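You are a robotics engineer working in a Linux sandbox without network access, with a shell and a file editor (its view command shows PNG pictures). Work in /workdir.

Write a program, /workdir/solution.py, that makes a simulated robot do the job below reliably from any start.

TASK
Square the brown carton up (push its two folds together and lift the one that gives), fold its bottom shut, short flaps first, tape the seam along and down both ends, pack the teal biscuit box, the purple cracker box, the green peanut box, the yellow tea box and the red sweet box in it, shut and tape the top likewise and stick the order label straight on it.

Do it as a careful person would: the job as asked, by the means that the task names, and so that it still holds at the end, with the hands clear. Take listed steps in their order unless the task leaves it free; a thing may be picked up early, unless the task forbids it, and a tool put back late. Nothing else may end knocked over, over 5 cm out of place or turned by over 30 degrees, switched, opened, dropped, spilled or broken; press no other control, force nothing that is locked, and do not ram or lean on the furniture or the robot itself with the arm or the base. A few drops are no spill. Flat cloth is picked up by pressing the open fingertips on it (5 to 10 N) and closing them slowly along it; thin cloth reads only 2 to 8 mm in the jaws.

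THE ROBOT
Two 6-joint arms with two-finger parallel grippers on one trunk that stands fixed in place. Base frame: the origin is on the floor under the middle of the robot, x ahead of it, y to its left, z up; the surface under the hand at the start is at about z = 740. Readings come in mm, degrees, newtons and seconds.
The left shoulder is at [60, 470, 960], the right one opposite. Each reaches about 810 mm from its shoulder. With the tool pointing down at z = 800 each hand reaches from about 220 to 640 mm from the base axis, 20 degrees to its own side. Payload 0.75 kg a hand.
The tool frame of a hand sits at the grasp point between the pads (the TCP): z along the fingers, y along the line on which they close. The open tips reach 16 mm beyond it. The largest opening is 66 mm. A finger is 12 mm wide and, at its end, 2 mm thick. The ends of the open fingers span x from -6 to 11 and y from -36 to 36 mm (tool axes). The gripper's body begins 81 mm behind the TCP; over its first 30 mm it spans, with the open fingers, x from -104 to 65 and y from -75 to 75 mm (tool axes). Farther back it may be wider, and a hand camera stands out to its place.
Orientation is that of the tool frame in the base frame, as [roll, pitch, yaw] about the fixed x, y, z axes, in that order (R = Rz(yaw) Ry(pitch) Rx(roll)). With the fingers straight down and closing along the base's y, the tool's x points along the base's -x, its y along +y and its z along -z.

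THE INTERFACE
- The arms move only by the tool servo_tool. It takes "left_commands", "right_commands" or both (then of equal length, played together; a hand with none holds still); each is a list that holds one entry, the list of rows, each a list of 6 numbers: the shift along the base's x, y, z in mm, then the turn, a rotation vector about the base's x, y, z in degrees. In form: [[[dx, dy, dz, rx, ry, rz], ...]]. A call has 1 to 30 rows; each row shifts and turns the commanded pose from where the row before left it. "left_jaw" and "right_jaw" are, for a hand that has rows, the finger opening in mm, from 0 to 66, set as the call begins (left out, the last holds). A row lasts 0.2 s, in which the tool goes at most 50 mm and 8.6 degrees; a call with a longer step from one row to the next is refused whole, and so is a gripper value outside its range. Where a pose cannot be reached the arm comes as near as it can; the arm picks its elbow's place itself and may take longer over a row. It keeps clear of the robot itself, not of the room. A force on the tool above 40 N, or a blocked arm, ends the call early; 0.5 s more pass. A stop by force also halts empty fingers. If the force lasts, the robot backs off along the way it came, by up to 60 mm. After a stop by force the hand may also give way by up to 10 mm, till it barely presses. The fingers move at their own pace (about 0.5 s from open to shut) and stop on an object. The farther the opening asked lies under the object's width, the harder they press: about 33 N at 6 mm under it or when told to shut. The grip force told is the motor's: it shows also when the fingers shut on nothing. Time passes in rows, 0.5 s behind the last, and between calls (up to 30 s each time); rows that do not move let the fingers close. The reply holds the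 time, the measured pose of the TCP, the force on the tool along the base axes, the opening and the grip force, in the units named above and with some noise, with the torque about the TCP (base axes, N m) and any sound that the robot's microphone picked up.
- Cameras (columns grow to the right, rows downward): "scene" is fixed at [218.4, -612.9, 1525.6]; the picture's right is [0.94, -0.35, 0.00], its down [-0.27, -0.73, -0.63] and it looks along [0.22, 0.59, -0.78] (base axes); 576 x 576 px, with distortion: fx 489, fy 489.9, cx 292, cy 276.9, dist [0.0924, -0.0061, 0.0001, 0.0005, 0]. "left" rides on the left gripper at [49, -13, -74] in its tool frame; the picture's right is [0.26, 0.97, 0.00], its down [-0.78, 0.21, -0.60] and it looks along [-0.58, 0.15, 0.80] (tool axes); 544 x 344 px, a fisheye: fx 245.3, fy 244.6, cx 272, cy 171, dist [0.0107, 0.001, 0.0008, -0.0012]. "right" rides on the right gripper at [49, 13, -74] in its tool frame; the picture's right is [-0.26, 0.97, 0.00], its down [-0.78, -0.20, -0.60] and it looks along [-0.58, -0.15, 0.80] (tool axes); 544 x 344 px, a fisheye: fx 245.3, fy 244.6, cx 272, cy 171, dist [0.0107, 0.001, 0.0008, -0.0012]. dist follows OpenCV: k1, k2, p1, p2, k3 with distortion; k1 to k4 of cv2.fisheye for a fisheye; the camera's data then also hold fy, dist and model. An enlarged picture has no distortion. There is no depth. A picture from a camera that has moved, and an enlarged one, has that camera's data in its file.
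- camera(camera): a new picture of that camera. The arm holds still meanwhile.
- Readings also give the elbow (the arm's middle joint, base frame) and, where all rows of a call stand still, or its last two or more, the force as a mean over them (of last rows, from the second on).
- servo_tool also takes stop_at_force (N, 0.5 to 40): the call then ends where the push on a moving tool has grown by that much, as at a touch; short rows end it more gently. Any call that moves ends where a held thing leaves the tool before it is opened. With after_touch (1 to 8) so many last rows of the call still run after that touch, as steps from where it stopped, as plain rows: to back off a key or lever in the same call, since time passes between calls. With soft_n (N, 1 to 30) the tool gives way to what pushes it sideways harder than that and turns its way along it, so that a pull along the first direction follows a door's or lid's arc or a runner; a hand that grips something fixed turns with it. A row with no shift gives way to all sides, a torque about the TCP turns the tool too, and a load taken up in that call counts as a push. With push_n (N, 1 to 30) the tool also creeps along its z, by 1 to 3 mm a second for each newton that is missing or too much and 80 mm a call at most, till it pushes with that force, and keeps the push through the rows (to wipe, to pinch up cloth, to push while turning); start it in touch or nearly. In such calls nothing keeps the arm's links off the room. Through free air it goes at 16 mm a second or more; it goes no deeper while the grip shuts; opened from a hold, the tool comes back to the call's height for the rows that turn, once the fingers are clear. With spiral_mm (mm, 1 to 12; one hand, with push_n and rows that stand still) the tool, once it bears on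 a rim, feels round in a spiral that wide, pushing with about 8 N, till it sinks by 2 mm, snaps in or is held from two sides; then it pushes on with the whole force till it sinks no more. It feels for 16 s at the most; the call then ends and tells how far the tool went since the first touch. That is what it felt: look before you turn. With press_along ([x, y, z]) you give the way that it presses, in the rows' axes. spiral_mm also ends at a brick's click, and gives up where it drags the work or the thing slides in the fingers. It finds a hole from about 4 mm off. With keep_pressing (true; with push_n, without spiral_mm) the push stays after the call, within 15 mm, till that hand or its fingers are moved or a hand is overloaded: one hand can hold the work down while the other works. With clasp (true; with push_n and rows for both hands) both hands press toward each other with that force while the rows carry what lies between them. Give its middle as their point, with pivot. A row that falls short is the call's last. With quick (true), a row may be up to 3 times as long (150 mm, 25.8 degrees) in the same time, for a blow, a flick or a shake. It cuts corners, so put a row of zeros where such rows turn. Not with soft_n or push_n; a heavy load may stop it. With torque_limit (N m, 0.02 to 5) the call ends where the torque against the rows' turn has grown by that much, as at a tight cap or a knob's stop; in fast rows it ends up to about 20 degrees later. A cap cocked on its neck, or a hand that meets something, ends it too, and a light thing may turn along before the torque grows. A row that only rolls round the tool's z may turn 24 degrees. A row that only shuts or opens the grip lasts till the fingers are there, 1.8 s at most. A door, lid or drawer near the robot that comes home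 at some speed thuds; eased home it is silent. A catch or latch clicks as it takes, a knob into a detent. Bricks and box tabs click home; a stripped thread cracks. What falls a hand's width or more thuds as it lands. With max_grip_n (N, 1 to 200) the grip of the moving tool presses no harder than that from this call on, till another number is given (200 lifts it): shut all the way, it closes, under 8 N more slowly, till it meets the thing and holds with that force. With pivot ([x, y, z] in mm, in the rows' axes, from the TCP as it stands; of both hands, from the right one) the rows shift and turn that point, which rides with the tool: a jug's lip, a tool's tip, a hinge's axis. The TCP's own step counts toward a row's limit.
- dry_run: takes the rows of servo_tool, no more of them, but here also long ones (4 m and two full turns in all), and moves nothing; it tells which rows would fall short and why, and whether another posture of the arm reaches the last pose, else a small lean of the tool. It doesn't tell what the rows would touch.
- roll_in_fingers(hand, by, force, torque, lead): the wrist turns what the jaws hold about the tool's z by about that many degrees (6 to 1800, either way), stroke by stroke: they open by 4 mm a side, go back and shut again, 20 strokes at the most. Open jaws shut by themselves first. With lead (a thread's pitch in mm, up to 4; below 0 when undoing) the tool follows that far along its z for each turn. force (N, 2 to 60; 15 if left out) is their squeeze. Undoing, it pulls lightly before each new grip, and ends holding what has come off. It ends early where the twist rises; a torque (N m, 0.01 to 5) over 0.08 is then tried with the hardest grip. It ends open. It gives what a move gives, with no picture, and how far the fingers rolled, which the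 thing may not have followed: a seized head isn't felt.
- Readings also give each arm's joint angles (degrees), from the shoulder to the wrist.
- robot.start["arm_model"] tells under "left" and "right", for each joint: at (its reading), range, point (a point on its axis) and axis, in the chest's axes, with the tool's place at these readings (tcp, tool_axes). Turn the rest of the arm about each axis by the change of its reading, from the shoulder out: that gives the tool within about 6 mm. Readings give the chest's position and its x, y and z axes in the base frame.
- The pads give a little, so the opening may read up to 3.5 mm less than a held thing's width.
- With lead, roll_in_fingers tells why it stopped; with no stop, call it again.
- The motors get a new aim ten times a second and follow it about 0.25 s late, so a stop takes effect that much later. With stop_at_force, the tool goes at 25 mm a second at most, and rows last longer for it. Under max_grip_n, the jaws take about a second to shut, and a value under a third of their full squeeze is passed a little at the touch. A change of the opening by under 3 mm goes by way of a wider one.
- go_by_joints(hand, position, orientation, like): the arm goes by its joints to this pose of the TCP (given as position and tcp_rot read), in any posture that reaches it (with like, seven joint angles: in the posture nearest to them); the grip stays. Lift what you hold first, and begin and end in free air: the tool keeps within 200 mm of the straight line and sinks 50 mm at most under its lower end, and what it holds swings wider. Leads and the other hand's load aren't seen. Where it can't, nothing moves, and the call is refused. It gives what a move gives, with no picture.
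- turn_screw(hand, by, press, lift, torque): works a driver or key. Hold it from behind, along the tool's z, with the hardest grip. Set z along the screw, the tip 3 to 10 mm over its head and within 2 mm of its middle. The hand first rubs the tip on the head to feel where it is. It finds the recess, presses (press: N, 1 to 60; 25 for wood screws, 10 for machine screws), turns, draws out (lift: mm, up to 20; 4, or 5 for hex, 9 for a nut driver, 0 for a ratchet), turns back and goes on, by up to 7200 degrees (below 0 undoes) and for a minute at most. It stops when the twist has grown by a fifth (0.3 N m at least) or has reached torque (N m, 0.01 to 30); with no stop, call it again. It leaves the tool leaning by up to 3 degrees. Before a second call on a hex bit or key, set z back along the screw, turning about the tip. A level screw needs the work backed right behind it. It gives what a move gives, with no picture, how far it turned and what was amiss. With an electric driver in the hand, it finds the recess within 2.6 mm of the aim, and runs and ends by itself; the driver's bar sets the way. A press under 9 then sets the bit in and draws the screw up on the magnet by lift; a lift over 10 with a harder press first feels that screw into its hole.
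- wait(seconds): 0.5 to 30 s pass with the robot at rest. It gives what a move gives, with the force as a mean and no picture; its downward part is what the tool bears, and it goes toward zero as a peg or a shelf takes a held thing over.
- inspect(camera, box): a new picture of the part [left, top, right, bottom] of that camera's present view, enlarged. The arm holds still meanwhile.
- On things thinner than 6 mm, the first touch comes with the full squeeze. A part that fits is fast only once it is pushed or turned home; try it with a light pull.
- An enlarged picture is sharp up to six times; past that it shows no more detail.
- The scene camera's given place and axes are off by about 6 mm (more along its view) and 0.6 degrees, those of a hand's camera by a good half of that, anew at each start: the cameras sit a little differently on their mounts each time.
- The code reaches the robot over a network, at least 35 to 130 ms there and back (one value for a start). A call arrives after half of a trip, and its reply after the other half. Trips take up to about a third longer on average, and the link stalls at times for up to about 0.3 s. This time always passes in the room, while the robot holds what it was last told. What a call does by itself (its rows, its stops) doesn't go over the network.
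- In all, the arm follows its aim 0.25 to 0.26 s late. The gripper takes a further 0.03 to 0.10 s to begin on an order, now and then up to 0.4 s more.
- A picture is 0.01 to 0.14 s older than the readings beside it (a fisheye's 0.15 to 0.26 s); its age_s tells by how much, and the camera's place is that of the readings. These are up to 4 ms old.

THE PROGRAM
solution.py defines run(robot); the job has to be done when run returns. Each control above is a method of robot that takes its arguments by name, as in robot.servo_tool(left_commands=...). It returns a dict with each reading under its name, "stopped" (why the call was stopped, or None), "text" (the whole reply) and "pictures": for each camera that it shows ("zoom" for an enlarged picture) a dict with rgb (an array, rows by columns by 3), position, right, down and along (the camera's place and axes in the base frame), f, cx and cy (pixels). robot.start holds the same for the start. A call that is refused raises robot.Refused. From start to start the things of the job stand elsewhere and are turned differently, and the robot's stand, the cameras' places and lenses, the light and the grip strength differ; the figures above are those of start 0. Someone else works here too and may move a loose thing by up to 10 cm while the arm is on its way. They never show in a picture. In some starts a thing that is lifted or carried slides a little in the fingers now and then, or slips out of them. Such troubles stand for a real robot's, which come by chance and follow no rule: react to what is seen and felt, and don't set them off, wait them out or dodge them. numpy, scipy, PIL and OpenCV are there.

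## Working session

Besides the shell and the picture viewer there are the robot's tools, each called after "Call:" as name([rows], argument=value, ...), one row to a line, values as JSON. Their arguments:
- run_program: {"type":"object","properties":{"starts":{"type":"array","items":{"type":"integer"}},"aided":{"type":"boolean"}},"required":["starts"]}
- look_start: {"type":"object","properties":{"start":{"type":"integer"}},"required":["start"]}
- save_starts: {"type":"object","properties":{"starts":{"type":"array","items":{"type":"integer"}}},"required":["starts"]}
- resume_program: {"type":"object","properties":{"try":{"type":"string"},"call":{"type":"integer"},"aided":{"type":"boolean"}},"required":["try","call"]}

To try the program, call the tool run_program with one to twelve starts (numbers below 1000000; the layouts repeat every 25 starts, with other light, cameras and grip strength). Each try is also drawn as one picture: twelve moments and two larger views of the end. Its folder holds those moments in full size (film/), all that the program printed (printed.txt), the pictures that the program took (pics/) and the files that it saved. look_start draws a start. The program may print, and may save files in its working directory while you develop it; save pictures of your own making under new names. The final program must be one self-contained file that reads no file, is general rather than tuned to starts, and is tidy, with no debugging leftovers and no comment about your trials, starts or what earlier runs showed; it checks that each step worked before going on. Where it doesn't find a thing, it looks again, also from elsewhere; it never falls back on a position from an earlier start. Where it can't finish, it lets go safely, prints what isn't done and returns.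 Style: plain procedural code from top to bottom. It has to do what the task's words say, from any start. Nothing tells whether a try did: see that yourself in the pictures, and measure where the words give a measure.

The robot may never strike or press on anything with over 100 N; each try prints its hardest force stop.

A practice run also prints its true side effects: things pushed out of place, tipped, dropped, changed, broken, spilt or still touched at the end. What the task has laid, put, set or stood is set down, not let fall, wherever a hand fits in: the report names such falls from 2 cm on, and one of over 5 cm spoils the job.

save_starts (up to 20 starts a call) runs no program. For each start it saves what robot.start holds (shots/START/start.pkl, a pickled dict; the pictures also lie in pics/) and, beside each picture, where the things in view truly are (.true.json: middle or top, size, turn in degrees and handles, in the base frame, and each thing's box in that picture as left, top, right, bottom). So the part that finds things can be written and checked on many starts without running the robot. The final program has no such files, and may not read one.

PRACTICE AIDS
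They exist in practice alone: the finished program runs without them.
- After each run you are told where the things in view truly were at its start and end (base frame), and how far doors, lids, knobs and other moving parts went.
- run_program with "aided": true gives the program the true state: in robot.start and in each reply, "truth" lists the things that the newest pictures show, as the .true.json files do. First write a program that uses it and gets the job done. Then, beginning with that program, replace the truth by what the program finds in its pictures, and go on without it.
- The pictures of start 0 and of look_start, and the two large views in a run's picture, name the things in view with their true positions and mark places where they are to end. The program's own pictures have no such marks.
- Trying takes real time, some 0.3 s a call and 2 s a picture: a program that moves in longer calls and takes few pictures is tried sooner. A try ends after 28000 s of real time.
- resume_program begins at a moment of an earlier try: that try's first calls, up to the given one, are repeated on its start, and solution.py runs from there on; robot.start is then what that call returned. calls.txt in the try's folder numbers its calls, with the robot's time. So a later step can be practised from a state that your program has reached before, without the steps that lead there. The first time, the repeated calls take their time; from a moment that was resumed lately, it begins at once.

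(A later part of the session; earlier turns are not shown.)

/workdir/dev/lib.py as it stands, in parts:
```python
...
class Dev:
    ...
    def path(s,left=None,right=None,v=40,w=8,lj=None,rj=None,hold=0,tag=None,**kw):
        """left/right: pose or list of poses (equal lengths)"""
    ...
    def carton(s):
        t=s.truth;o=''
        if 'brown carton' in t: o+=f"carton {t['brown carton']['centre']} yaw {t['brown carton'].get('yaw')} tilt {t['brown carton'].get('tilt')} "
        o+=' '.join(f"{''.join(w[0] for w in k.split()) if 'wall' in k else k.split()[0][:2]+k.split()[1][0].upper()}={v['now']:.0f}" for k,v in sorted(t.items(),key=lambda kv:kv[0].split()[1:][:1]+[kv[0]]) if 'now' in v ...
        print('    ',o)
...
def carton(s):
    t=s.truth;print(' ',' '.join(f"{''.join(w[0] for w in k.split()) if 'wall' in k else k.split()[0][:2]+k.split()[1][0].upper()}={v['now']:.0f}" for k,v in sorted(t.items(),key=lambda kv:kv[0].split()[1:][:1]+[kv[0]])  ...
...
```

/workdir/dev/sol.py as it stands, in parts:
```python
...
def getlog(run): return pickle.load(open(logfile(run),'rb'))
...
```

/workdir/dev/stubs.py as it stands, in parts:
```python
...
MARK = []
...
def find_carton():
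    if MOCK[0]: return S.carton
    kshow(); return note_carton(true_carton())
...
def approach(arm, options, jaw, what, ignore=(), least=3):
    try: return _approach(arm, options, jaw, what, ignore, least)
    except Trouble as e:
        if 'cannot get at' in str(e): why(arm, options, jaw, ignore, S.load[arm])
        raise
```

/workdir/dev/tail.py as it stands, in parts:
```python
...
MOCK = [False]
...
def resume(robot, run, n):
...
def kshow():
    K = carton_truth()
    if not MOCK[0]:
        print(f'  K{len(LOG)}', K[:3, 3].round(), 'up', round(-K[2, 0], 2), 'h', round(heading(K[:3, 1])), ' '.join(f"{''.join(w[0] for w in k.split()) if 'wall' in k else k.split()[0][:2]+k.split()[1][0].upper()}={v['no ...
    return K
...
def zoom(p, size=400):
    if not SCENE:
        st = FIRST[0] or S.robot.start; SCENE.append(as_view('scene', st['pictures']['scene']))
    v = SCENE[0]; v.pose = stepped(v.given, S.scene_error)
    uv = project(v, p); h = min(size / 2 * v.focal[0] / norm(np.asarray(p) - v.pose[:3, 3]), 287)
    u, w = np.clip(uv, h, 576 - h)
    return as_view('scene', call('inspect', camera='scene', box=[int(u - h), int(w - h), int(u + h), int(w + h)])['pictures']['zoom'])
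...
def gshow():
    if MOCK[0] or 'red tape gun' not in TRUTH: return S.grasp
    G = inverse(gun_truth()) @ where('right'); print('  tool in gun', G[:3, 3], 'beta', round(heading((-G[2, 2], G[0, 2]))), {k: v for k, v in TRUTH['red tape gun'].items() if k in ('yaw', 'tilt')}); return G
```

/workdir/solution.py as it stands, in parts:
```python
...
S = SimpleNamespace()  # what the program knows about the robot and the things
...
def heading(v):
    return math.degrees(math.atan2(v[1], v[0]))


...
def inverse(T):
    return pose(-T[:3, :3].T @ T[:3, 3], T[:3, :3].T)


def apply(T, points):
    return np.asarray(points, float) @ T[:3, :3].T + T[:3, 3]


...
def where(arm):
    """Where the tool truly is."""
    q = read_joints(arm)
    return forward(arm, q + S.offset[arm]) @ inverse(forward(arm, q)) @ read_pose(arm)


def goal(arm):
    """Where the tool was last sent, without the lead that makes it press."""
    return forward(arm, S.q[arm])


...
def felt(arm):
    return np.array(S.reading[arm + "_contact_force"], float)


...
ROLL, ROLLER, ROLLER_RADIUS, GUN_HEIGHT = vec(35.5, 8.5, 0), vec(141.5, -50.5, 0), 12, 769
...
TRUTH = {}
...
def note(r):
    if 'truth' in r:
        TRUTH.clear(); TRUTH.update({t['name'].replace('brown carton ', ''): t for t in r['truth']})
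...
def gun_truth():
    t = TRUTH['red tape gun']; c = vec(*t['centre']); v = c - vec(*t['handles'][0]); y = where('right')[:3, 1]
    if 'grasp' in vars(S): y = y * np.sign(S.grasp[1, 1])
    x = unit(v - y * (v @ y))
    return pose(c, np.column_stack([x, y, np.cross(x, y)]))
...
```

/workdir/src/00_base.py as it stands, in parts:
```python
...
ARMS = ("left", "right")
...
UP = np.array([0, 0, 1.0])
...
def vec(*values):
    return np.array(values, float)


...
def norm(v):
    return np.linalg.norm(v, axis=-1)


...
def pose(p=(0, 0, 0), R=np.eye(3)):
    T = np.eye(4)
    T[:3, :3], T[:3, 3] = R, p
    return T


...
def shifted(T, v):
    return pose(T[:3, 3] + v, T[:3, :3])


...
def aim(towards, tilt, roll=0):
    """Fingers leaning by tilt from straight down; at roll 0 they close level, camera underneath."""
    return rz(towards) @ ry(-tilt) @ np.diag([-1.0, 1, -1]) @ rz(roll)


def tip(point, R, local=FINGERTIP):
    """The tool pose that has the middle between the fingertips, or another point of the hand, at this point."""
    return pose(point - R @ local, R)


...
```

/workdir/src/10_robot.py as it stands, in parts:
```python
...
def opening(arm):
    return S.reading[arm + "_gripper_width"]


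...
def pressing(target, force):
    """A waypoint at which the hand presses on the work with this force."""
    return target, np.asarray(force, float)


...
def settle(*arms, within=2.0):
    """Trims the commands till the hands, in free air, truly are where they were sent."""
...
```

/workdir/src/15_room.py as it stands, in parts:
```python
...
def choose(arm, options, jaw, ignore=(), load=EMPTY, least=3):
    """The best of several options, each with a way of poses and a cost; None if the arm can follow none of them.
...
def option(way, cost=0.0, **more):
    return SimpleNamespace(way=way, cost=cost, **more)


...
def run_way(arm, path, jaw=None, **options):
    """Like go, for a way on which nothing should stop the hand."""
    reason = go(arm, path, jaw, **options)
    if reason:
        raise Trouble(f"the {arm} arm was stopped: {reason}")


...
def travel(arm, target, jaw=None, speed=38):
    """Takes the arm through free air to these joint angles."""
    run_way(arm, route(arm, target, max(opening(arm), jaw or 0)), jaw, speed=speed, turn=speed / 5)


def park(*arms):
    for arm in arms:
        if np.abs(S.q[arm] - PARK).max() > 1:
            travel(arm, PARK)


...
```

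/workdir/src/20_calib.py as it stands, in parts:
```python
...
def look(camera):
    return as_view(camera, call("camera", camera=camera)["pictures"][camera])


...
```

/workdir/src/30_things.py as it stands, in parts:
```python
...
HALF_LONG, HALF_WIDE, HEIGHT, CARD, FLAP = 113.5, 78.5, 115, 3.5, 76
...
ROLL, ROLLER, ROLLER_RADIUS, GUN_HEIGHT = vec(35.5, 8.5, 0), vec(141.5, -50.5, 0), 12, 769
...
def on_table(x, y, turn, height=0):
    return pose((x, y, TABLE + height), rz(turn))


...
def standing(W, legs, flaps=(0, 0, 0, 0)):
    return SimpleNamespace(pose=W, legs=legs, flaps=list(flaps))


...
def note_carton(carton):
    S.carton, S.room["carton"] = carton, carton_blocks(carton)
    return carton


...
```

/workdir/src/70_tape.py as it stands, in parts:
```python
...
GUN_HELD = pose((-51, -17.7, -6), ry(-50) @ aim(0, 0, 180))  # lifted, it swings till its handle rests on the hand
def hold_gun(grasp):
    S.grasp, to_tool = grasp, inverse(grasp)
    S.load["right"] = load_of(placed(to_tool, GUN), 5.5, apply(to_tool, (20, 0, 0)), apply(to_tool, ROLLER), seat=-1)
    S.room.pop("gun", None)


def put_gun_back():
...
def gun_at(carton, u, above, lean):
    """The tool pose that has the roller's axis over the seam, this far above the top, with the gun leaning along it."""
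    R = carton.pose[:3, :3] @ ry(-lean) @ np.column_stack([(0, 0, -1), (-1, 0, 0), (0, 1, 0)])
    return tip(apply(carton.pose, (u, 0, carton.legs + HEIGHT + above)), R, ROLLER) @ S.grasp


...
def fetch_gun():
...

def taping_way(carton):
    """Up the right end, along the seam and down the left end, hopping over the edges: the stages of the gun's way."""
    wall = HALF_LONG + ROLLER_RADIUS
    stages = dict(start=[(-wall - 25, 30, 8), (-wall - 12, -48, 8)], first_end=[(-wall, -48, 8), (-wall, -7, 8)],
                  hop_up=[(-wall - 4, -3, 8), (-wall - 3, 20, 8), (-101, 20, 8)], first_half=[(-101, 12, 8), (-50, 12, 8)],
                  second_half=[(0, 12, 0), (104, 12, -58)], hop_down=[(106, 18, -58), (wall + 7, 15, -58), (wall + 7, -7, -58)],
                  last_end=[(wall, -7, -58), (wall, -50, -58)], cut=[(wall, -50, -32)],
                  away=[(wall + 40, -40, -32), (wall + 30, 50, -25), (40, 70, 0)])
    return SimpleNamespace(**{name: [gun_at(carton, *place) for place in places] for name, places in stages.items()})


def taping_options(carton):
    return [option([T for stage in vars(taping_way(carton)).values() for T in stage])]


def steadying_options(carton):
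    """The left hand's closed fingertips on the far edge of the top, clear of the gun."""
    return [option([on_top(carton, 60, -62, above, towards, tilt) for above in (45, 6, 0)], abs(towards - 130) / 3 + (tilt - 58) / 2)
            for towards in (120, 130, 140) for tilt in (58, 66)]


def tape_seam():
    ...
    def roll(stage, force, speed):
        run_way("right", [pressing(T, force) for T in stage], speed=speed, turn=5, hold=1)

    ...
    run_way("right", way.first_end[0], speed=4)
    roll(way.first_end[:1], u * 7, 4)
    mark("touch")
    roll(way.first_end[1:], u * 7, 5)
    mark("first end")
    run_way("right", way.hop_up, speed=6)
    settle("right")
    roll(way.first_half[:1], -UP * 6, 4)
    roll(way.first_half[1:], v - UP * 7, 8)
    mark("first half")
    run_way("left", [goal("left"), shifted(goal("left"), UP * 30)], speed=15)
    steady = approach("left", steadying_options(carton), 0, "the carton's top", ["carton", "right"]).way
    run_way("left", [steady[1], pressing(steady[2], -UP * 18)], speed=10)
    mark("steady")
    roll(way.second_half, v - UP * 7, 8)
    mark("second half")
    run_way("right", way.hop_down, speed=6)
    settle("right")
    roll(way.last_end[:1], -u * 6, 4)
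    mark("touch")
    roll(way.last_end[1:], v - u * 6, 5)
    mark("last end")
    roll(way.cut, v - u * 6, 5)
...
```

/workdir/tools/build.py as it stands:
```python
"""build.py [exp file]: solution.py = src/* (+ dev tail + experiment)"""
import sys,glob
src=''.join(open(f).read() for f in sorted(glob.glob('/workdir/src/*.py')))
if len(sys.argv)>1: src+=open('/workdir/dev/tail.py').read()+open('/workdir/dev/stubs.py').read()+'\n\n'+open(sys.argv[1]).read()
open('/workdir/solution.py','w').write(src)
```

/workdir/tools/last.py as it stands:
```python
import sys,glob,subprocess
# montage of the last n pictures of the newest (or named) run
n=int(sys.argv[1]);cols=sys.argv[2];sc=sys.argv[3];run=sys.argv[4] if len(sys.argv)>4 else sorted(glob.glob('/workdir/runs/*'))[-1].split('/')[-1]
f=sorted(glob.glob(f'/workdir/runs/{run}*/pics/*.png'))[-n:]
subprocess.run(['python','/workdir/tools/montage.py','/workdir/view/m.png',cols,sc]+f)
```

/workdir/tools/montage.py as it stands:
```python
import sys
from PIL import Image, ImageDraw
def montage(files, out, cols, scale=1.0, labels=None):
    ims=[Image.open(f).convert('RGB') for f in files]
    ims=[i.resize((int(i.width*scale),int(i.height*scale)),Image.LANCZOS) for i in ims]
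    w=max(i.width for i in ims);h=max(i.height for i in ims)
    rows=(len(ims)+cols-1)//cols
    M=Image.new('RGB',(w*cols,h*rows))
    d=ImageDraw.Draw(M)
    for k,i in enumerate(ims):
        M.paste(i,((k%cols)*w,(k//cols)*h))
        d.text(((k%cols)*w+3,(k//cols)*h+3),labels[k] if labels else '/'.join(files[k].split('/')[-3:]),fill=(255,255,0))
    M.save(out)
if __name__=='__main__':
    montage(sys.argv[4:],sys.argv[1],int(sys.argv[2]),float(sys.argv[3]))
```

Call:
resume_program(try="061_start2", call=224, aided=true)

```text
start 2: the program ran to its end; ended at 541 s after 48 calls; force stops 0; side effects: none; picture: runs/062_start2/film.png
truly, at the start (base frame, mm): brown carton middle [434.0, 50.0, 742.0], turned -90.0 degrees; teal biscuit box middle [359.0, 225.0, 758.0], turned 2.0 degrees; brown carton inside top [384.0, 50.0, 818.0], turned -90.0 degrees; purple cracker box middle [319.0, 326.0, 760.0], turned 175.0 degrees; green peanut box middle [509.0, 253.0, 757.0], turned -135.0 degrees; yellow tea box middle [667.0, 123.0, 761.0], turned 96.0 degrees; red sweet box middle [606.0, 313.0, 753.0], turned -93.0 degrees; order label middle [649.0, -145.0, 815.0], turned -90.0 degrees; brown carton back bottom flap middle [340.0, -100.0, 751.0], turned to 0.0 degrees (shut 90.0, open 0.0); brown carton front bottom flap middle [340.0, 50.0, 742.0], turned to 0.0 degrees (shut 90.0, open 0.0); brown carton back wall middle [434.0, -100.0, 751.0], turned to 178.0 degrees (shut 90.0, open 0.0); brown carton left bottom flap middle [344.0, 85.0, 748.0], turned to 0.0 degrees (shut 90.0, open 0.0); brown carton left wall middle [434.0, 85.0, 748.0], turned to 2.0 degrees (shut 90.0, open 0.0); brown carton back top flap middle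 [528.0, -100.0, 751.0], turned to 0.0 degrees (shut 90.0, open 0.0); brown carton front top flap middle [528.0, 50.0, 742.0], turned to 0.0 degrees (shut 90.0, open 0.0); brown carton left top flap middle [524.0, 85.0, 748.0], turned to 0.0 degrees (shut 90.0, open 0.0)
truly, at the end (base frame, mm): brown carton middle [432.0, -6.0, 797.0], turned -39.0 degrees; teal biscuit box middle [356.0, 227.0, 758.0], turned 3.0 degrees; purple cracker box middle [319.0, 326.0, 760.0], turned 175.0 degrees; green peanut box middle [509.0, 253.0, 757.0], turned -135.0 degrees; yellow tea box middle [667.0, 123.0, 761.0], turned 96.0 degrees; red sweet box middle [606.0, 313.0, 753.0], turned -93.0 degrees; order label middle [649.0, -145.0, 815.0], turned -90.0 degrees; blue towel middle [385.0, -545.0, 767.0], its own corners [[467.0, -512.0, 768.0], [392.0, -566.0, 752.0], [437.0, -632.0, 756.0], [357.0, -468.0, 748.0]], 21% lying open; white tray middle [389.0, -540.0, 754.0], turned -90.0 degrees; red tape gun middle [482.0, -307.0, 769.0], turned 2.0 degrees; brown carton back wall middle [339.0, -128.0, 797.0], turned to 92.1 degrees (shut 90.0, open 0.0); brown carton back top flap middle [363.0, -99.0, 853.0], turned to 90.2 degrees (shut 90.0, open 0.0); yellow collar middle [564.0, -445.0, 762.0], turned 85.0 degrees; brown carton right top flap middle [442.0, -114.0, 847.0], turned to 93.2 degrees (shut 90.0, open 0.0); red ticket holder middle [584.0, -501.0, 766.0], turned 175.0 degrees; silver stem middle [618.0, -448.0, 796.0], turned 75.0 degrees
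truly, parts that move: brown carton back bottom flap turns from 90 (shut) to 0 (open) degrees: 0 at the start, 0 to 90.1 on the way, 90.1 at the end; brown carton front bottom flap turns from 90 (shut) to 0 (open) degrees: 0 at the start, 0 to 90.2 on the way, 90 at the end; brown carton back wall turns from 90 (shut) to 0 (open) degrees: 178 at the start, 92.1 to 178 on the way, 92.1 at the end; brown carton left bottom flap turns from 90 (shut) to 0 (open) degrees: 0 at the start, 0 to 89.8 on the way, 89.8 at the end; brown carton left wall turns from 90 (shut) to 0 (open) degrees: 2 at the start, 2 to 87.9 on the way, 87.9 at the end; brown carton back top flap turns from 90 (shut) to 0 (open) degrees: 0 at the start, 0 to 90.4 on the way, 90.2 at the end; brown carton front top flap turns from 90 (shut) to 0 (open) degrees: 0 at the start, 0 to 90.5 on the way, 90.5 at the end; brown carton left top flap turns from 90 (shut) to 0 (open) degrees: 0 at the start, 0 to 157.8 on the way, 95.5 at the end
 28] w62 |R [-216  165   14] e[-3 -2  0] r1 F[1 3 5] w22
  K230 [386. -67. 797.] up -1.0 h 142 baB=90 baT=90 bw=92 frT=90 leT=96 riT=93
[231] gun lifted |L [ 81  -1 118] e[-3 -1  3] r1 F[ 4 -2 28] w62 |R [-214  168  125] e[0 1 1] r1 F[ -2  -1 -11] w22
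  K231 [386. -67. 797.] up -1.0 h 142 baB=90 baT=90 bw=92 frT=90 leT=96 riT=93
  tool in gun [-46.6 -21.2  -6.3] beta 50 {'yaw': 2.0, 'tilt': 17}
  K232 [386. -67. 797.] up -1.0 h 142 baB=90 baT=90 bw=92 frT=90 leT=96 riT=93
[238] touch |L [ 80  -2 118] e[-4 -1  3] r1 F[ 3 -2 28] w62 |R [-166  -16  236] e[13 -1  1] r2 F[-7 -5 -5] w23 >>heard: rip
  K238 [386. -67. 797.] up -1.0 h 142 baB=90 baT=90 bw=92 frT=90 leT=96 riT=93
[240] first end |L [ 80  -2 118] e[-4 -1  3] r1 F[ 3 -2 28] w62 |R [-166  -17  277] e[13 -2  0] r2 F[ -6  -2 -10] w23 >>heard: rip
  K240 [386. -66. 797.] up -1.0 h 142 baB=90 baT=90 bw=92 frT=90 leB=90 leT=96
  tool in gun [-49.8 -18.   -5.8] beta 50 {'yaw': 169.0, 'tilt': 89}
[245] first half |L [ 80  -2 118] e[-4 -1  3] r1 F[ 2 -1 29] w62 |R [-108  -14  297] e[-4  0  2] r1 F[-5 -8  5] w22 >>heard: rip, rip
  K245 [386. -66. 797.] up -1.0 h 142 baB=90 baT=90 bw=92 frT=90 leB=90 leT=96
[248] steady |L [ 58 -64 119] e[-2 -2  4] r1 F[-1  0 29] w0 |R [-107  -14  297] e[-4  1  2] r1 F[-2 -5  3] w22
  K248 [386. -66. 797.] up -1.0 h 142 baT=90 bw=92 frT=90 leB=90 leT=96 riT=93
[250] second half |L [ 58 -64 119] e[-2 -2  4] r1 F[-2  0 30] w0 |R [242 -13 238] e[ 6  2 -6] r1 F[-12  12  -1] w23 >>heard: rip
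  K250 [386. -66. 797.] up -1.0 h 142 baT=90 bw=92 frT=90 leB=90 leT=96 riT=93
  tool in gun [-43.3 -14.4  -9.2] beta 48 {'yaw': -41.0, 'tilt': 90}
[255] touch |L [ 58 -64 119] e[-2 -2  4] r1 F[-1  0 30] w0 |R [246 -20 229] e[-12  -5   4] r1 F[ 18 -13  -7] w22
  K255 [386. -66. 797.] up -1.0 h 142 baT=90 bw=92 frT=90 leB=90 leT=96 riT=93
[257] last end |L [ 58 -64 119] e[-2 -2  4] r1 F[ 1 -1 30] w0 |R [244 -19 186] e[-14  -5   4] r2 F[ 0  4 -1] w23 >>heard: snap, rip
  K257 [386. -67. 797.] up -1.0 h 142 baB=90 baT=90 bw=92 frT=90 leT=96 riT=93
[259] cut |L [ 58 -64 119] e[-2 -2  4] r1 F[ 1 -1 29] w0 |R [184 -18 234] e[-9 -3  6] r2 F[ 13 -13  -4] w23 >>heard: snap
  K259 [386. -67. 797.] up -1.0 h 142 baB=90 baT=90 bw=92 frT=90 leT=96 riT=93
[261] away |L [ 58 -64 119] e[-2 -2  4] r1 F[ 0  0 29] w0 |R [ 12 -16 365] e[ 1 -2  6] r1 F[  1 -15   1] w22
  K261 [386. -67. 797.] up -1.0 h 142 baB=90 baT=90 bw=92 frT=90 leT=96 riT=93
  tool in gun [-53.5  -9.9  -6.7] beta 51 {'yaw': 123.0, 'tilt': 91}
```

```bash
cd /workdir; python tools/last.py 4 2 1
```

```text
(no output)
```

View /workdir/view/m.png

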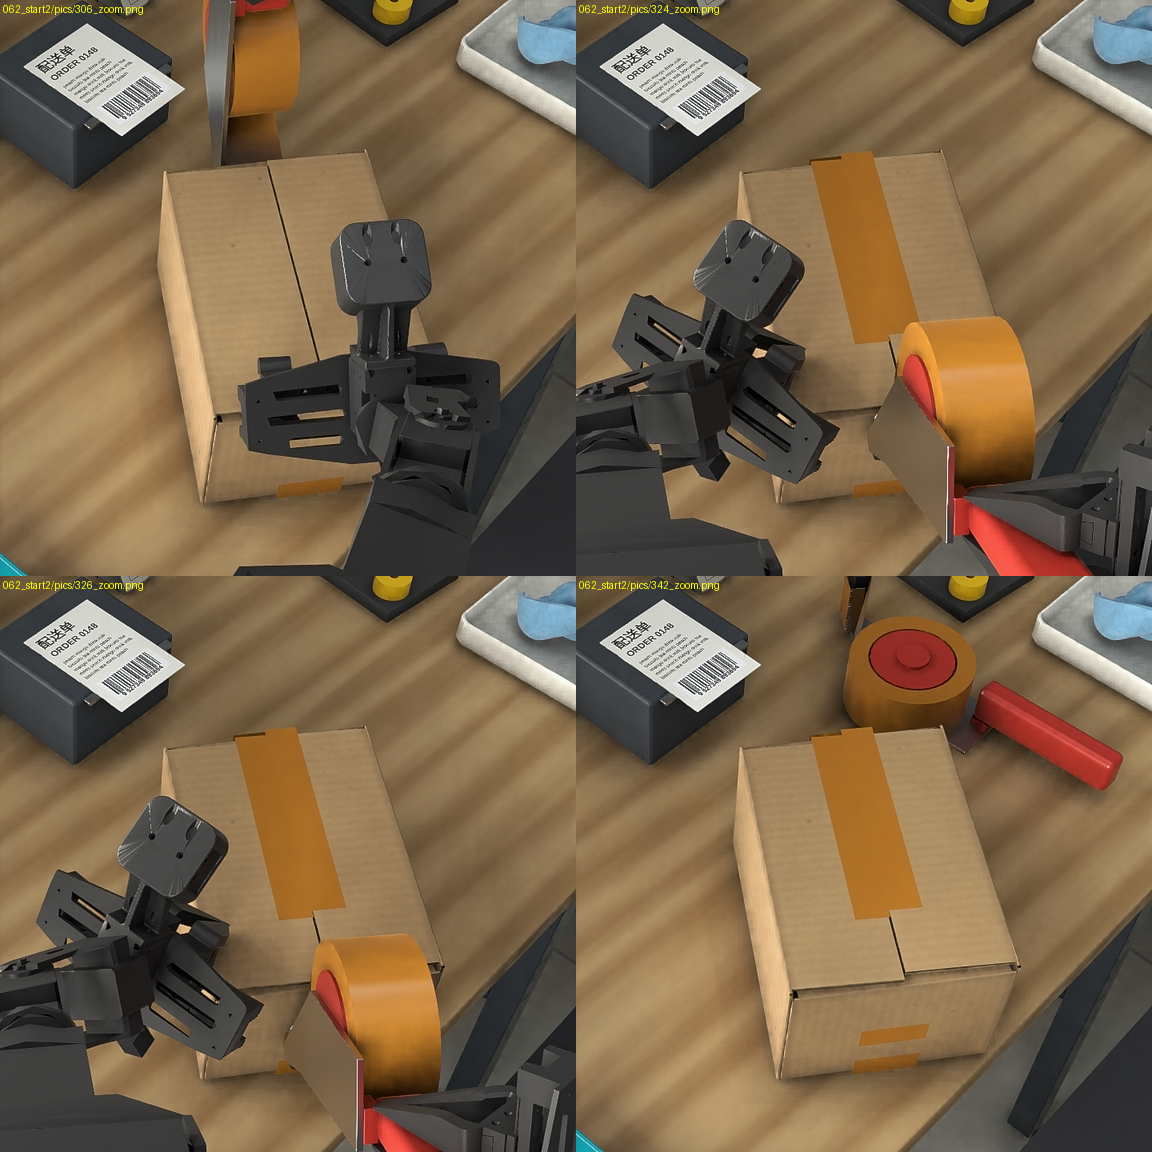

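```bash
cd /workdir; cat > /tmp/a.py <<'E'
import sys; sys.path.insert(0,'/workdir/dev')
from sol import *
run=sys.argv[1]
st,log=getlog(run)
for n in range(int(sys.argv[2]),int(sys.argv[3])):
    name,kw,r,s=log[n-1]
    if 'right_commands' not in kw: continue
    vars(S).update(s); note(r); W=S.carton.pose; Wi=inverse(W)
    p=apply(Wi@where('right')@inverse(S.grasp),ROLLER); g=apply(Wi@goal('right')@inverse(S.grasp),ROLLER)
    o=''
    if 'red tape gun' in TRUTH:
        G=Wi@gun_truth(); o=f"true {apply(G,ROLLER)} lean {heading((-G[2,0],G[0,0])):.0f} side {np.degrees(np.arcsin(G[1,0])):.0f}"
    print(n,len(kw['right_commands'][0]),'goal',g,'read',p,o,'F',Wi[:3,:3]@felt('right'),r.get('heard'))
E
python /tmp/a.py 062 234 262; sed -n '/^def run/,$p' runs/053*/solution.py | head -50
```

```text
234 5 goal [-137.5   -0.    67. ] read [-134.6   -7.2   69.8] true [-126.7   -6.9   66.7] lean 8 side -1 F [-1.5  0.2 -0.3] None
235 1 goal [-137.5   -0.    67. ] read [-137.3   -0.8   64.3] true [-128.9   -0.2   60.8] lean 8 side 0 F [ -7.4 -13.   -6. ] None
236 1 goal [-137.5   -0.    67. ] read [-136.1    1.4   66.2] true [-127.3    2.9   63.1] lean 8 side 1 F [ -1.3  -3.5 -10.5] None
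237 4 goal [-125.5   -0.    67. ] read [-134.3    3.    67.5] true [-125.9    2.    63.9] lean 7 side -0 F [ -9.2 -12.5  -5.1] None
238 3 goal [-125.5   -0.    67. ] read [-114.     0.8   67.4] true [-109.8    1.8   64.5] lean 8 side 1 F [-6.9 -5.2 -5.1] rip
240 10 goal [-125.5   -0.   108. ] read [-113.9    0.9  108.3] true [-110.4    2.   105.6] lean 8 side 1 F [ -6.   -2.2 -10.5] rip
241 11 goal [-101.   -0.  135.] read [-100.1   -0.5  136.9] true [-91.7   1.3 131.8] lean 8 side 0 F [ -7.  -14.6  -1.8] None
242 1 goal [-101.   -0.  135.] read [-101.5   -0.6  139. ] true [-93.2  -0.1 133.8] lean 8 side -0 F [ 4.6  9.8 -9.1] None
243 1 goal [-101.   -0.  135.] read [-102.3   -0.1  135.9] true [-94.2   0.1 130.6] lean 8 side 0 F [ 3.4  7.3 -4.7] None
244 4 goal [-101.   -0.  127.] read [-104.5   -3.2  128.3] true [-93.6  -0.7 123.7] lean 9 side 0 F [-3.2 -2.3 10.7] rip
245 8 goal [-50.  -0. 127.] read [-54.9  -0.3 128.5] true [-44.2   2.4 123.7] lean 8 side 1 F [-4.5 -8.2  4.9] rip, rip
249 30 goal [ 49.2  -0.  105. ] read [ 34.2  -7.1 121.9] true [ 41.1   6.4 120.7] lean -37 side 2 F [-4.1  4.8  9. ] rip, rip, rip
250 17 goal [104.  -0. 127.] read [111.3   3.1 119.6] true [118.3  13.8 116. ] lean -57 side 3 F [-11.5  11.8  -1. ] rip
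251 11 goal [132.5  -0.  108. ] read [136.9  -2.2 111. ] true [142.9   4.8 102.3] lean -57 side 1 F [ 0.8 -0.8 -0.9] None
252 1 goal [132.5  -0.  108. ] read [132.7   1.1 104. ] true [138.2   6.4  95.9] lean -58 side 1 F [ 15.4 -14.6  -7.1] None
253 1 goal [132.5  -0.  108. ] read [131.2   0.3 106.6] true [136.7   5.1  97.8] lean -58 side 1 F [ 14.3 -13.4  -7.8] None
254 1 goal [132.5  -0.  108. ] read [130.8   0.6 109.2] true [136.4   6.  100.6] lean -58 side 1 F [ 16.2 -16.5  -5.8] None
255 3 goal [125.5  -0.  108. ] read [113.1  -2.  112.4] true [119.2   1.7 100.8] lean -58 side 1 F [ 17.5 -13.3  -7. ] None
257 10 goal [125.5  -0.   65. ] read [111.2  -0.7  70. ] true [116.5   1.9  57.7] lean -58 side 1 F [-0.2  4.4 -0.9] snap, rip
259 19 goal [125.5  -0.   65. ] read [112.3  -3.5  72.7] true [121.9  -1.8  61.2] lean -34 side -0 F [ 13.4 -12.6  -3.5] snap
260 6 goal [165.5  -0.   75. ] read [170.3  -1.6  79. ] true [180.6   1.3  68.1] lean -32 side -0 F [-9.  11.2 -5.7] None
261 16 goal [ 40.  -0. 185.] read [ 39.8  -5.4 190.1] true [ 51.   -6.  183.2] lean -0 side -1 F [  0.8 -15.3   0.9] None
def run(robot):
    resume(robot, '052', 134)
    W = work(kshow()); h = heading(W[:3, 0]); U, V = W[:3, 0], W[:3, 1]; B = V * 1.0
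    def gs(tag):
        rshow(tag, W)
        if not MOCK[0]: t = TRUTH['red tape gun']; print('      gun', t['tilt'], 'roller', apply(inverse(W) @ gun_truth(), ROLLER), 'w', opening('right'))
    def at(u, z, phi, F=(0, 0, 0)): return carry(gunpose(W, u, z, phi), F)
    def roll(path, **k):
        if go('right', path, **k): raise Trouble('stopped')
    def left(path, **k):
        if go('left', path, **k): raise Trouble('stopped')
    roll(at(-101, 209, 8), speed=4); settle('right'); gs('settled')
    roll(at(-101, 201, 8, -UP * 6), speed=4, hold=1); gs('down')
    roll(at(-50, 201, 8, -UP * 7 + B), speed=8); gs('top')
    if not MOCK[0] and apply(inverse(W) @ gun_truth(), ROLLER)[0] < -80: return
    def back(u, z, t): return tip(apply(W, (u, 0, z)), aim(h + 180, t))
    left([back(82, 215, 48), back(150, 230, 35), back(150, 60, 28)], speed=20)
    left(back(113, 50, 28), speed=10)
    left(pressing(back(45, 50, 30), -U * 2), speed=8); W = work(kshow()); gs('pushed')
    if MOCK[0]: K = shifted(carton_truth(), -U * 68); globals()['carton_truth'] = lambda: K; W = work(K)
    h = heading(W[:3, 0]); U, V = W[:3, 0], W[:3, 1]
    roll(at(45, 201, 0, -UP * 7 + B), speed=8); gs('top')
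    def side(z): return tip(apply(W, (60, -62, 189 + z)), aim(h + 130, 58))
    left([back(170, 60, 30), back(220, 220, 25), posture('left', side(60)), side(5)], jaw=0); left(pressing(side(0), -UP * 18), speed=8); show('side', ['left'], W); W = work(kshow())
    roll(at(104, 201, -50, -UP * 6 + B), speed=8, turn=5); gs('end'); W = work(kshow()); U = W[:3, 0]
    roll([at(106, 207, -50), at(132, 204, -50), at(132, 182, -50)], speed=6); gs('hop'); settle('right'); gs('settled')
    roll(at(125.5, 182, -50, -U * 6), speed=4, hold=1); gs('touch'); kshow()
    for z in (168, 154, 140):
        roll(at(125.5, z, -50, -U * 6 + B), speed=5); gs('down')
    for phi in (-42, -34, -26):
        roll(at(125.5, 140, phi, -U * 6 + B), speed=5); gs('tip')
    roll(at(165, 150, -26), speed=8); gs('off'); kshow()
    roll([at(150, 250, -10), at(-50, 300, 20)], speed=20); gs('away')
    left([side(40), back(220, 280, 25)]); look('left')
    zoom(apply(W, (30, 0, 170)), 380)
```

```bash
cd /workdir; python - <<'E'
s=open('src/70_tape.py').read()
a=s.index('def taping_way'); b=s.index('def taping_options')
s=s[:a]+'''def taping_way(carton):
    """Up the right end, along the seam and down the left end, hopping over the edges: the stages of the gun's way."""
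    wall = HALF_LONG + ROLLER_RADIUS
    stages = dict(start=[(-wall - 25, 30, 8), (-wall - 14, -50, 8)], first_end=[(-wall, -50, 8), (-wall, -7, 8)],
                  hop_up=[(-wall - 4, -3, 8), (-wall - 3, 21, 8), (-103, 21, 8)], first_half=[(-103, 12, 8), (-50, 12, 8)],
                  second_half=[(0, 12, 0), (104, 12, 0)],
                  hop_down=[(104, 22, 0), *((108, 22, lean) for lean in (-10, -22, -34, -46, -58)), (wall + 7, 16, -58), (wall + 7, -7, -58)],
                  last_end=[(wall, -7, -58), (wall, -50, -58)], cut=[(wall, -50, lean) for lean in (-49, -40, -32)],
                  away=[(wall + 40, -40, -32), (wall + 30, 50, -25), (40, 70, 0)])
    return SimpleNamespace(**{name: [gun_at(carton, *place) for place in places] for name, places in stages.items()})


'''+s[b:]
s=s.replace("roll(way.first_half[1:], v - UP * 7, 8)","roll(way.first_half[1:], -UP * 7, 8)").replace("roll(way.second_half, v - UP * 7, 8)","roll(way.second_half, -UP * 7, 8)")
open('src/70_tape.py','w').write(s)
E
cat > src/85_label.py <<'E'
E
cat > exp/top2.py <<'E'
def run(robot):
    resume(robot, '061', 224)
    if not MOCK[0]:
        look('scene'); kshow()
    else: note_carton(standing(on_table(386, -67, 141), 0, [90] * 4))
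    def cb(tag):
        if tag == 'gun lifted' and not MOCK[0]:
            look('scene'); hold_gun(gshow())
    MARK.append(cb)
    fetch_gun(); tape_seam(); put_gun_back(); park(*ARMS)
    zoom(apply(S.carton.pose, (0, 0, 100)), 420)
    zoom(S.label[:3, 3], 260)
E
python tools/build.py exp/top2.py; timeout 300 python tools/mock2.py 2 2>&1 | grep -v '^  File\|^    [a-z~R]\|^          ' | tail -20
```

```text
!! call 226 right margin 46 q5 13 jump 24 [ 26.6  17.1 131.9 -84.3  12.9 -71.1] [ 434.5 -331.6  803.1]
   call 229 right: gun -10
   call 232 right: carton -1
   call 252 right: table -11
mock ok, time 91 calls 259
```

Call:
resume_program(try="061_start2", call=224, aided=true)

```text
start 2: the program ran to its end; ended at 543 s after 44 calls; force stops 0; side effects: none; picture: runs/063_start2/film.png
truly, at the start (base frame, mm): brown carton middle [434.0, 50.0, 742.0], turned -90.0 degrees; teal biscuit box middle [359.0, 225.0, 758.0], turned 2.0 degrees; brown carton inside top [384.0, 50.0, 818.0], turned -90.0 degrees; purple cracker box middle [319.0, 326.0, 760.0], turned 175.0 degrees; green peanut box middle [509.0, 253.0, 757.0], turned -135.0 degrees; yellow tea box middle [667.0, 123.0, 761.0], turned 96.0 degrees; red sweet box middle [606.0, 313.0, 753.0], turned -93.0 degrees; order label middle [649.0, -145.0, 815.0], turned -90.0 degrees; brown carton back bottom flap middle [340.0, -100.0, 751.0], turned to 0.0 degrees (shut 90.0, open 0.0); brown carton front bottom flap middle [340.0, 50.0, 742.0], turned to 0.0 degrees (shut 90.0, open 0.0); brown carton back wall middle [434.0, -100.0, 751.0], turned to 178.0 degrees (shut 90.0, open 0.0); brown carton left bottom flap middle [344.0, 85.0, 748.0], turned to 0.0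 degrees (shut 90.0, open 0.0); brown carton left wall middle [434.0, 85.0, 748.0], turned to 2.0 degrees (shut 90.0, open 0.0); brown carton back top flap middle [528.0, -100.0, 751.0], turned to 0.0 degrees (shut 90.0, open 0.0); brown carton front top flap middle [528.0, 50.0, 742.0], turned to 0.0 degrees (shut 90.0, open 0.0); brown carton left top flap middle [524.0, 85.0, 748.0], turned to 0.0 degrees (shut 90.0, open 0.0)
truly, at the end (base frame, mm): brown carton middle [432.0, -6.0, 797.0], turned -39.0 degrees; teal biscuit box middle [356.0, 227.0, 758.0], turned 3.0 degrees; purple cracker box middle [319.0, 326.0, 760.0], turned 175.0 degrees; green peanut box middle [509.0, 253.0, 757.0], turned -135.0 degrees; yellow tea box middle [667.0, 123.0, 761.0], turned 96.0 degrees; red sweet box middle [606.0, 313.0, 753.0], turned -93.0 degrees; order label middle [649.0, -145.0, 815.0], turned -90.0 degrees; blue towel middle [385.0, -545.0, 767.0], its own corners [[467.0, -512.0, 768.0], [392.0, -566.0, 752.0], [437.0, -632.0, 756.0], [357.0, -468.0, 748.0]], 21% lying open; white tray middle [389.0, -540.0, 754.0], turned -90.0 degrees; red tape gun middle [488.0, -309.0, 769.0], turned 2.0 degrees; brown carton back wall middle [339.0, -128.0, 797.0], turned to 92.1 degrees (shut 90.0, open 0.0); brown carton back top flap middle [363.0, -99.0, 853.0], turned to 90.2 degrees (shut 90.0, open 0.0); yellow collar middle [564.0, -445.0, 762.0], turned 85.0 degrees; brown carton right top flap middle [442.0, -114.0, 847.0], turned to 93.2 degrees (shut 90.0, open 0.0); red ticket holder middle [584.0, -501.0, 766.0], turned 175.0 degrees; silver stem middle [618.0, -448.0, 796.0], turned 75.0 degrees
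truly, parts that move: brown carton back bottom flap turns from 90 (shut) to 0 (open) degrees: 0 at the start, 0 to 0 on the way, 0 at the end; brown carton front bottom flap turns from 90 (shut) to 0 (open) degrees: 0 at the start, 0 to 0 on the way, 0 at the end; brown carton back wall turns from 90 (shut) to 0 (open) degrees: 178 at the start, 92.1 to 178 on the way, 92.1 at the end; brown carton left bottom flap turns from 90 (shut) to 0 (open) degrees: 0 at the start, 0 to 89.8 on the way, 89.8 at the end; brown carton left wall turns from 90 (shut) to 0 (open) degrees: 2 at the start, 2 to 87.9 on the way, 87.9 at the end; brown carton back top flap turns from 90 (shut) to 0 (open) degrees: 0 at the start, 0 to 90.4 on the way, 90.2 at the end; brown carton front top flap turns from 90 (shut) to 0 (open) degrees: 0 at the start, 0 to 90.5 on the way, 90.5 at the end; brown carton left top flap turns from 90 (shut) to 0 (open) degrees: 0 at the start, 0 to 95.5 on the way, 95.5 at the end
  K225 [386. -66. 797.] up -1.0 h 142 baT=90 bw=92 frT=90 leB=90 leT=96 riT=93
[231] gun gripped |L [ 81  -1 118] e[-3 -1  3] r1 F[ 2 -1 28] w62 |R [-214  171   12] e[ 0  3 -2] r1 F[0 2 4] w22
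[232] gun lifted |L [ 81  -1 118] e[-3 -1  3] r1 F[ 3 -2 28] w62 |R [-215  168  126] e[-2  1  2] r1 F[ -1  -2 -11] w22
  tool in gun [-51.1 -22.5  -7.8] beta 50 {'yaw': 2.0, 'tilt': 16}
  K233 [386. -66. 797.] up -1.0 h 142 baT=90 bw=92 frT=90 leB=90 leT=96 riT=93
[238] touch |L [ 80  -1 118] e[-4 -1  3] r1 F[ 3 -2 28] w62 |R [-165  -20  236] e[13 -4 -2] r2 F[-8 -6 -5] w24 >>heard: rip, snap, rip
[239] first end |L [ 80  -2 118] e[-4 -1  3] r1 F[ 3 -2 28] w62 |R [-165  -20  278] e[13 -4 -3] r2 F[ -6  -2 -10] w24 >>heard: snap, rip
[242] first half |L [ 80  -2 118] e[-4 -1  3] r1 F[ 2 -2 28] w62 |R [-106  -16  304] e[-3  0  3] r1 F[ -5 -10   6] w22 >>heard: rip
[245] steady |L [ 58 -65 119] e[-2 -3  4] r1 F[ 6 -1 30] w0 |R [-105  -15  304] e[-2  1  3] r1 F[-3 -9  4] w22
[246] second half |L [ 58 -65 119] e[-2 -3  4] r1 F[ 5  0 31] w0 |R [ 84 -15 295] e[  8   2 -10] r1 F[-1  9 -7] w22 >>heard: rip, rip, rip, rip
[252] touch |L [ 57 -64 119] e[-3 -2  4] r1 F[ 2 -1 30] w0 |R [250 -20 226] e[-13  -4   0] r1 F[ 9 -4 -8] w22 >>heard: rip
[253] last end |L [ 57 -64 119] e[-3 -2  4] r1 F[ 2 -1 31] w0 |R [249 -20 186] e[-14  -4   3] r2 F[0 4 0] w22
[254] cut |L [ 57 -64 119] e[-3 -2  4] r1 F[ 2  0 30] w0 |R [188 -18 237] e[-8 -2  6] r2 F[ 13 -11  -3] w23 >>heard: snap
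[256] away |L [ 57 -64 119] e[-3 -2  4] r1 F[ 1 -1 30] w0 |R [ 12 -19 365] e[ 0 -2  1] r1 F[ 0 -8 -7] w22
```

```bash
cd /workdir; cp /tmp/a.py tools/roller.py; python tools/roller.py 063 237 262; python tools/last.py 2 2 1
```

```text
237 4 goal [-125.5   -0.    65. ] read [-136.     3.1   62.7] true [-126.2    3.2   59.8] lean 7 side 0 F [ -9.6 -12.7  -5.3] None
238 3 goal [-125.5   -0.    65. ] read [-113.7   -1.6   62.4] true [-109.4   -1.1   59.5] lean 8 side 1 F [-7.8 -5.7 -4.7] rip, snap, rip
239 10 goal [-125.5   -0.   108. ] read [-113.3   -1.3  104.7] true [-109.6   -1.   101.8] lean 8 side 1 F [ -6.3  -2.5 -10.5] snap, rip
240 12 goal [-103.   -0.  136.] read [-102.1   -2.1  135.3] true [-92.    0.2 129.8] lean 8 side 1 F [ -7.  -14.8  -1.7] rip
241 4 goal [-103.   -0.  127.] read [-102.8   -2.7  131. ] true [-92.2  -0.9 126.1] lean 8 side 0 F [-4.9 -8.3  4.5] rip
242 8 goal [-50.  -0. 127.] read [-52.3  -1.7 130.5] true [-41.3   3.2 125.1] lean 8 side 1 F [-5.1 -9.7  5.5] rip
246 24 goal [104.  -0. 127.] read [112.3   5.7 117.2] true [123.5  10.4 110.8] lean 0 side 2 F [-1.   8.7 -6.7] rip, rip, rip, rip
247 30 goal [108.  -0. 137.] read [111.9  -0.9 142.2] true [119.1   2.6 131.9] lean -46 side 0 F [-9.9 12.3 -6.3] None
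248 16 goal [132.5  -0.  108. ] read [136.8  -3.1 114.7] true [142.2   0.6 104.5] lean -58 side -0 F [ 1.9 -0.9 -0.3] None
249 1 goal [132.5  -0.  108. ] read [129.5  -1.4 104.1] true [135.6   2.8  93.8] lean -58 side 0 F [ 14.6 -14.1  -5.3] None
250 1 goal [132.5  -0.  108. ] read [132.6  -0.8 105.8] true [138.6   4.7  95.7] lean -58 side 1 F [  4.   -3.9 -10.3] None
251 1 goal [132.5  -0.  108. ] read [133.2  -0.3 108.5] true [138.4   5.3  98.4] lean -58 side 1 F [  2.2  -2.9 -10.6] None
252 3 goal [125.5  -0.  108. ] read [112.9  -0.9 108.4] true [118.    3.7  95.5] lean -58 side 2 F [ 8.7 -4.5 -8.2] rip
253 10 goal [125.5  -0.   65. ] read [112.1   0.5  68. ] true [117.5   5.1  54.4] lean -58 side 2 F [-0.2  4.1 -0.1] None
254 21 goal [125.5  -0.   65. ] read [113.1  -1.9  72.6] true [123.6   2.   60.2] lean -34 side 1 F [ 13.  -11.1  -3.1] snap
255 6 goal [165.5  -0.   75. ] read [170.7  -2.5  79.4] true [180.7   0.8  67. ] lean -32 side -0 F [-10.8  11.1  -6.2] None
256 17 goal [ 40.  -0. 185.] read [ 39.8  -4.3 186.2] true [ 51.1  -1.5 178.5] lean -0 side 0 F [-0.1 -7.9 -6.9] None
258 22 goal [-365.1   74.4   88.5] read [-363.3   71.3   93.3] true [-367.9   68.6   93.8] lean -70 side -39 F [ 0.9 -0.3 -0.2] None
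259 1 goal [-365.1   74.4   53.5] read [-364.4   73.1   58.4] true [-368.6   70.9   57. ] lean -69 side -38 F [-0.3 -0.7 -0.7] None
260 1 goal [-365.1   74.4   53.5] read [-362.5   71.9   52.5] true [-367.4   69.5   53.3] lean -69 side -39 F [ 0.5 -0.6 -1.3] None
261 3 goal [-365.1   74.4   23.5] read [-367.4   77.2   25.8] true [-372.3   74.6   29.6] lean -71 side -38 F [1.2 1.4 1.9] None
```

View /workdir/view/m.png

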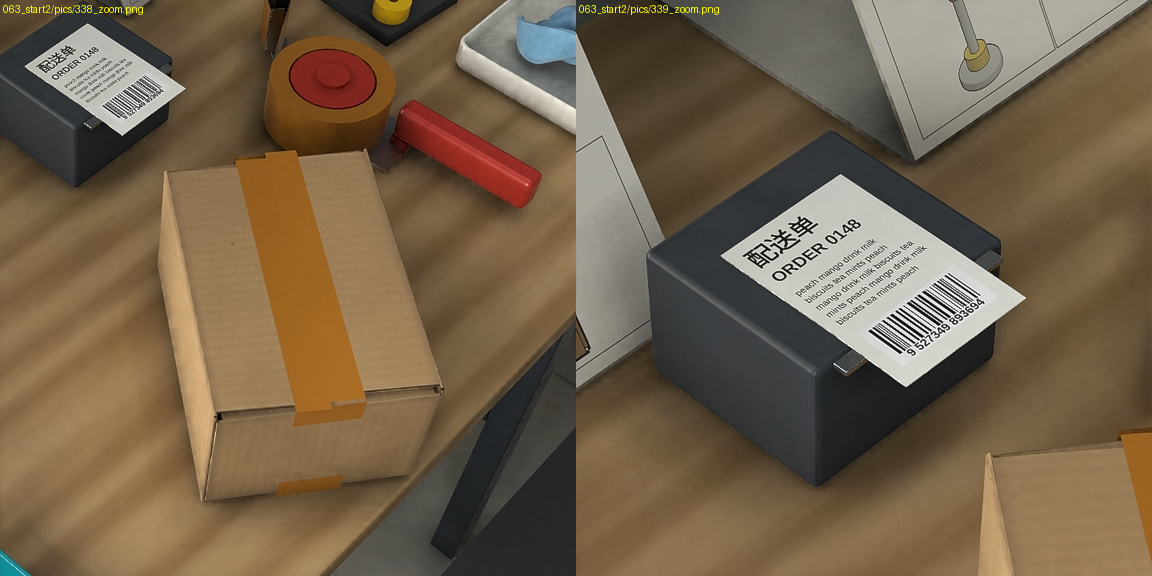

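```bash
cd /workdir; cat > exp/top3.py <<'E'
def rs(tag):
    if MOCK[0]: return
    Wi = inverse(S.carton.pose); p = apply(Wi @ where('right') @ inverse(S.grasp), ROLLER); t = apply(Wi @ gun_truth(), ROLLER)
    print(tag, p.round().astype(int), t.round().astype(int), f"w{opening('right'):.1f}", S.reading.get('heard') or '')
def run(robot):
    resume(robot, '061', 224)
    if not MOCK[0]:
        look('scene'); kshow()
    else: note_carton(standing(on_table(386, -67, 141), 0, [90] * 4))
    globals()['mark'] = lambda tag: None
    fetch_gun(); carton = find_carton(); (u, v) = carton.pose[:3, :2].T; wall = 125.5
    hold_gun(pose((-50, -17.7, -6), GUN_HELD[:3, :3]))
    way = taping_way(carton)
    def roll(place, force, speed=5):
        run_way("right", pressing(gun_at(carton, *place), force), speed=speed, turn=5, hold=1); rs(f'{place[:2]} {norm(force):.0f}')
    approach("right", taping_options(carton), opening("right"), "the seam", ["carton", "left"], least=-5)
    run_way("right", way.start, speed=20); settle("right"); rs('start')
    for f in (0, 3, 6, 8, 10): roll((-wall, -48, 8), u * f)
    for z in range(-41, -5, 7): roll((-wall, z, 8), u * 10)
    run_way("right", way.hop_up, speed=6); rs('hop'); settle("right")
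    roll((-103, 12, 8), -UP * 8); roll((-50, 12, 8), -UP * 8, 8)
    run_way("left", [goal("left"), shifted(goal("left"), UP * 30)], speed=15)
    steady = approach("left", steadying_options(carton), 0, "the carton's top", ["carton", "right"]).way
    run_way("left", [steady[1], pressing(steady[2], -UP * 18)], speed=10)
    for x in (0, 50, 96): roll((x, 12, 0), -UP * 8, 8)
    run_way("right", way.hop_down, speed=6); rs('hop'); settle("right"); rs('settled')
    for f in (3, 6, 9, 11): roll((wall, -7, -58), -u * f)
    for z in range(-14, -57, -7): roll((wall, z, -58), -u * 11)
    for lean in (-52, -46, -40, -34): roll((wall, -56, lean), -u * 8)
    run_way("right", way.away[0], speed=8); rs('away'); run_way("right", way.away[1:], speed=20)
    run_way("left", steady[::-1], speed=20); put_gun_back(); park('left'); kshow()
    T = carton.pose @ tip(vec(-190, 0, 130), aim(20, 10, 180))
    best = choose('right', [option([carton.pose @ tip(vec(-210, 0, 140), aim(t, tilt, r))]) for t in (-60, -30, 0, 30) for tilt in (0, 20, 40) for r in (0, 180)], 66)
    travel('right', best.first, 66); look('right'); park('right')
    zoom(apply(S.carton.pose, (0, 0, 100)), 420)
E
python tools/build.py exp/top3.py; timeout 300 python tools/mock2.py 2 2>&1 | grep -v '^  File\|^    [a-z~R]\|^          ' | tail -20
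```

```text
!! call 226 right margin 46 q5 13 jump 24 [ 26.6  17.1 131.9 -84.3  12.9 -71.1] [ 434.5 -331.6  803.1]
   call 229 right: gun -10
   call 232 right: carton -1
   call 274 right: table -10
mock ok, time 116 calls 282
```

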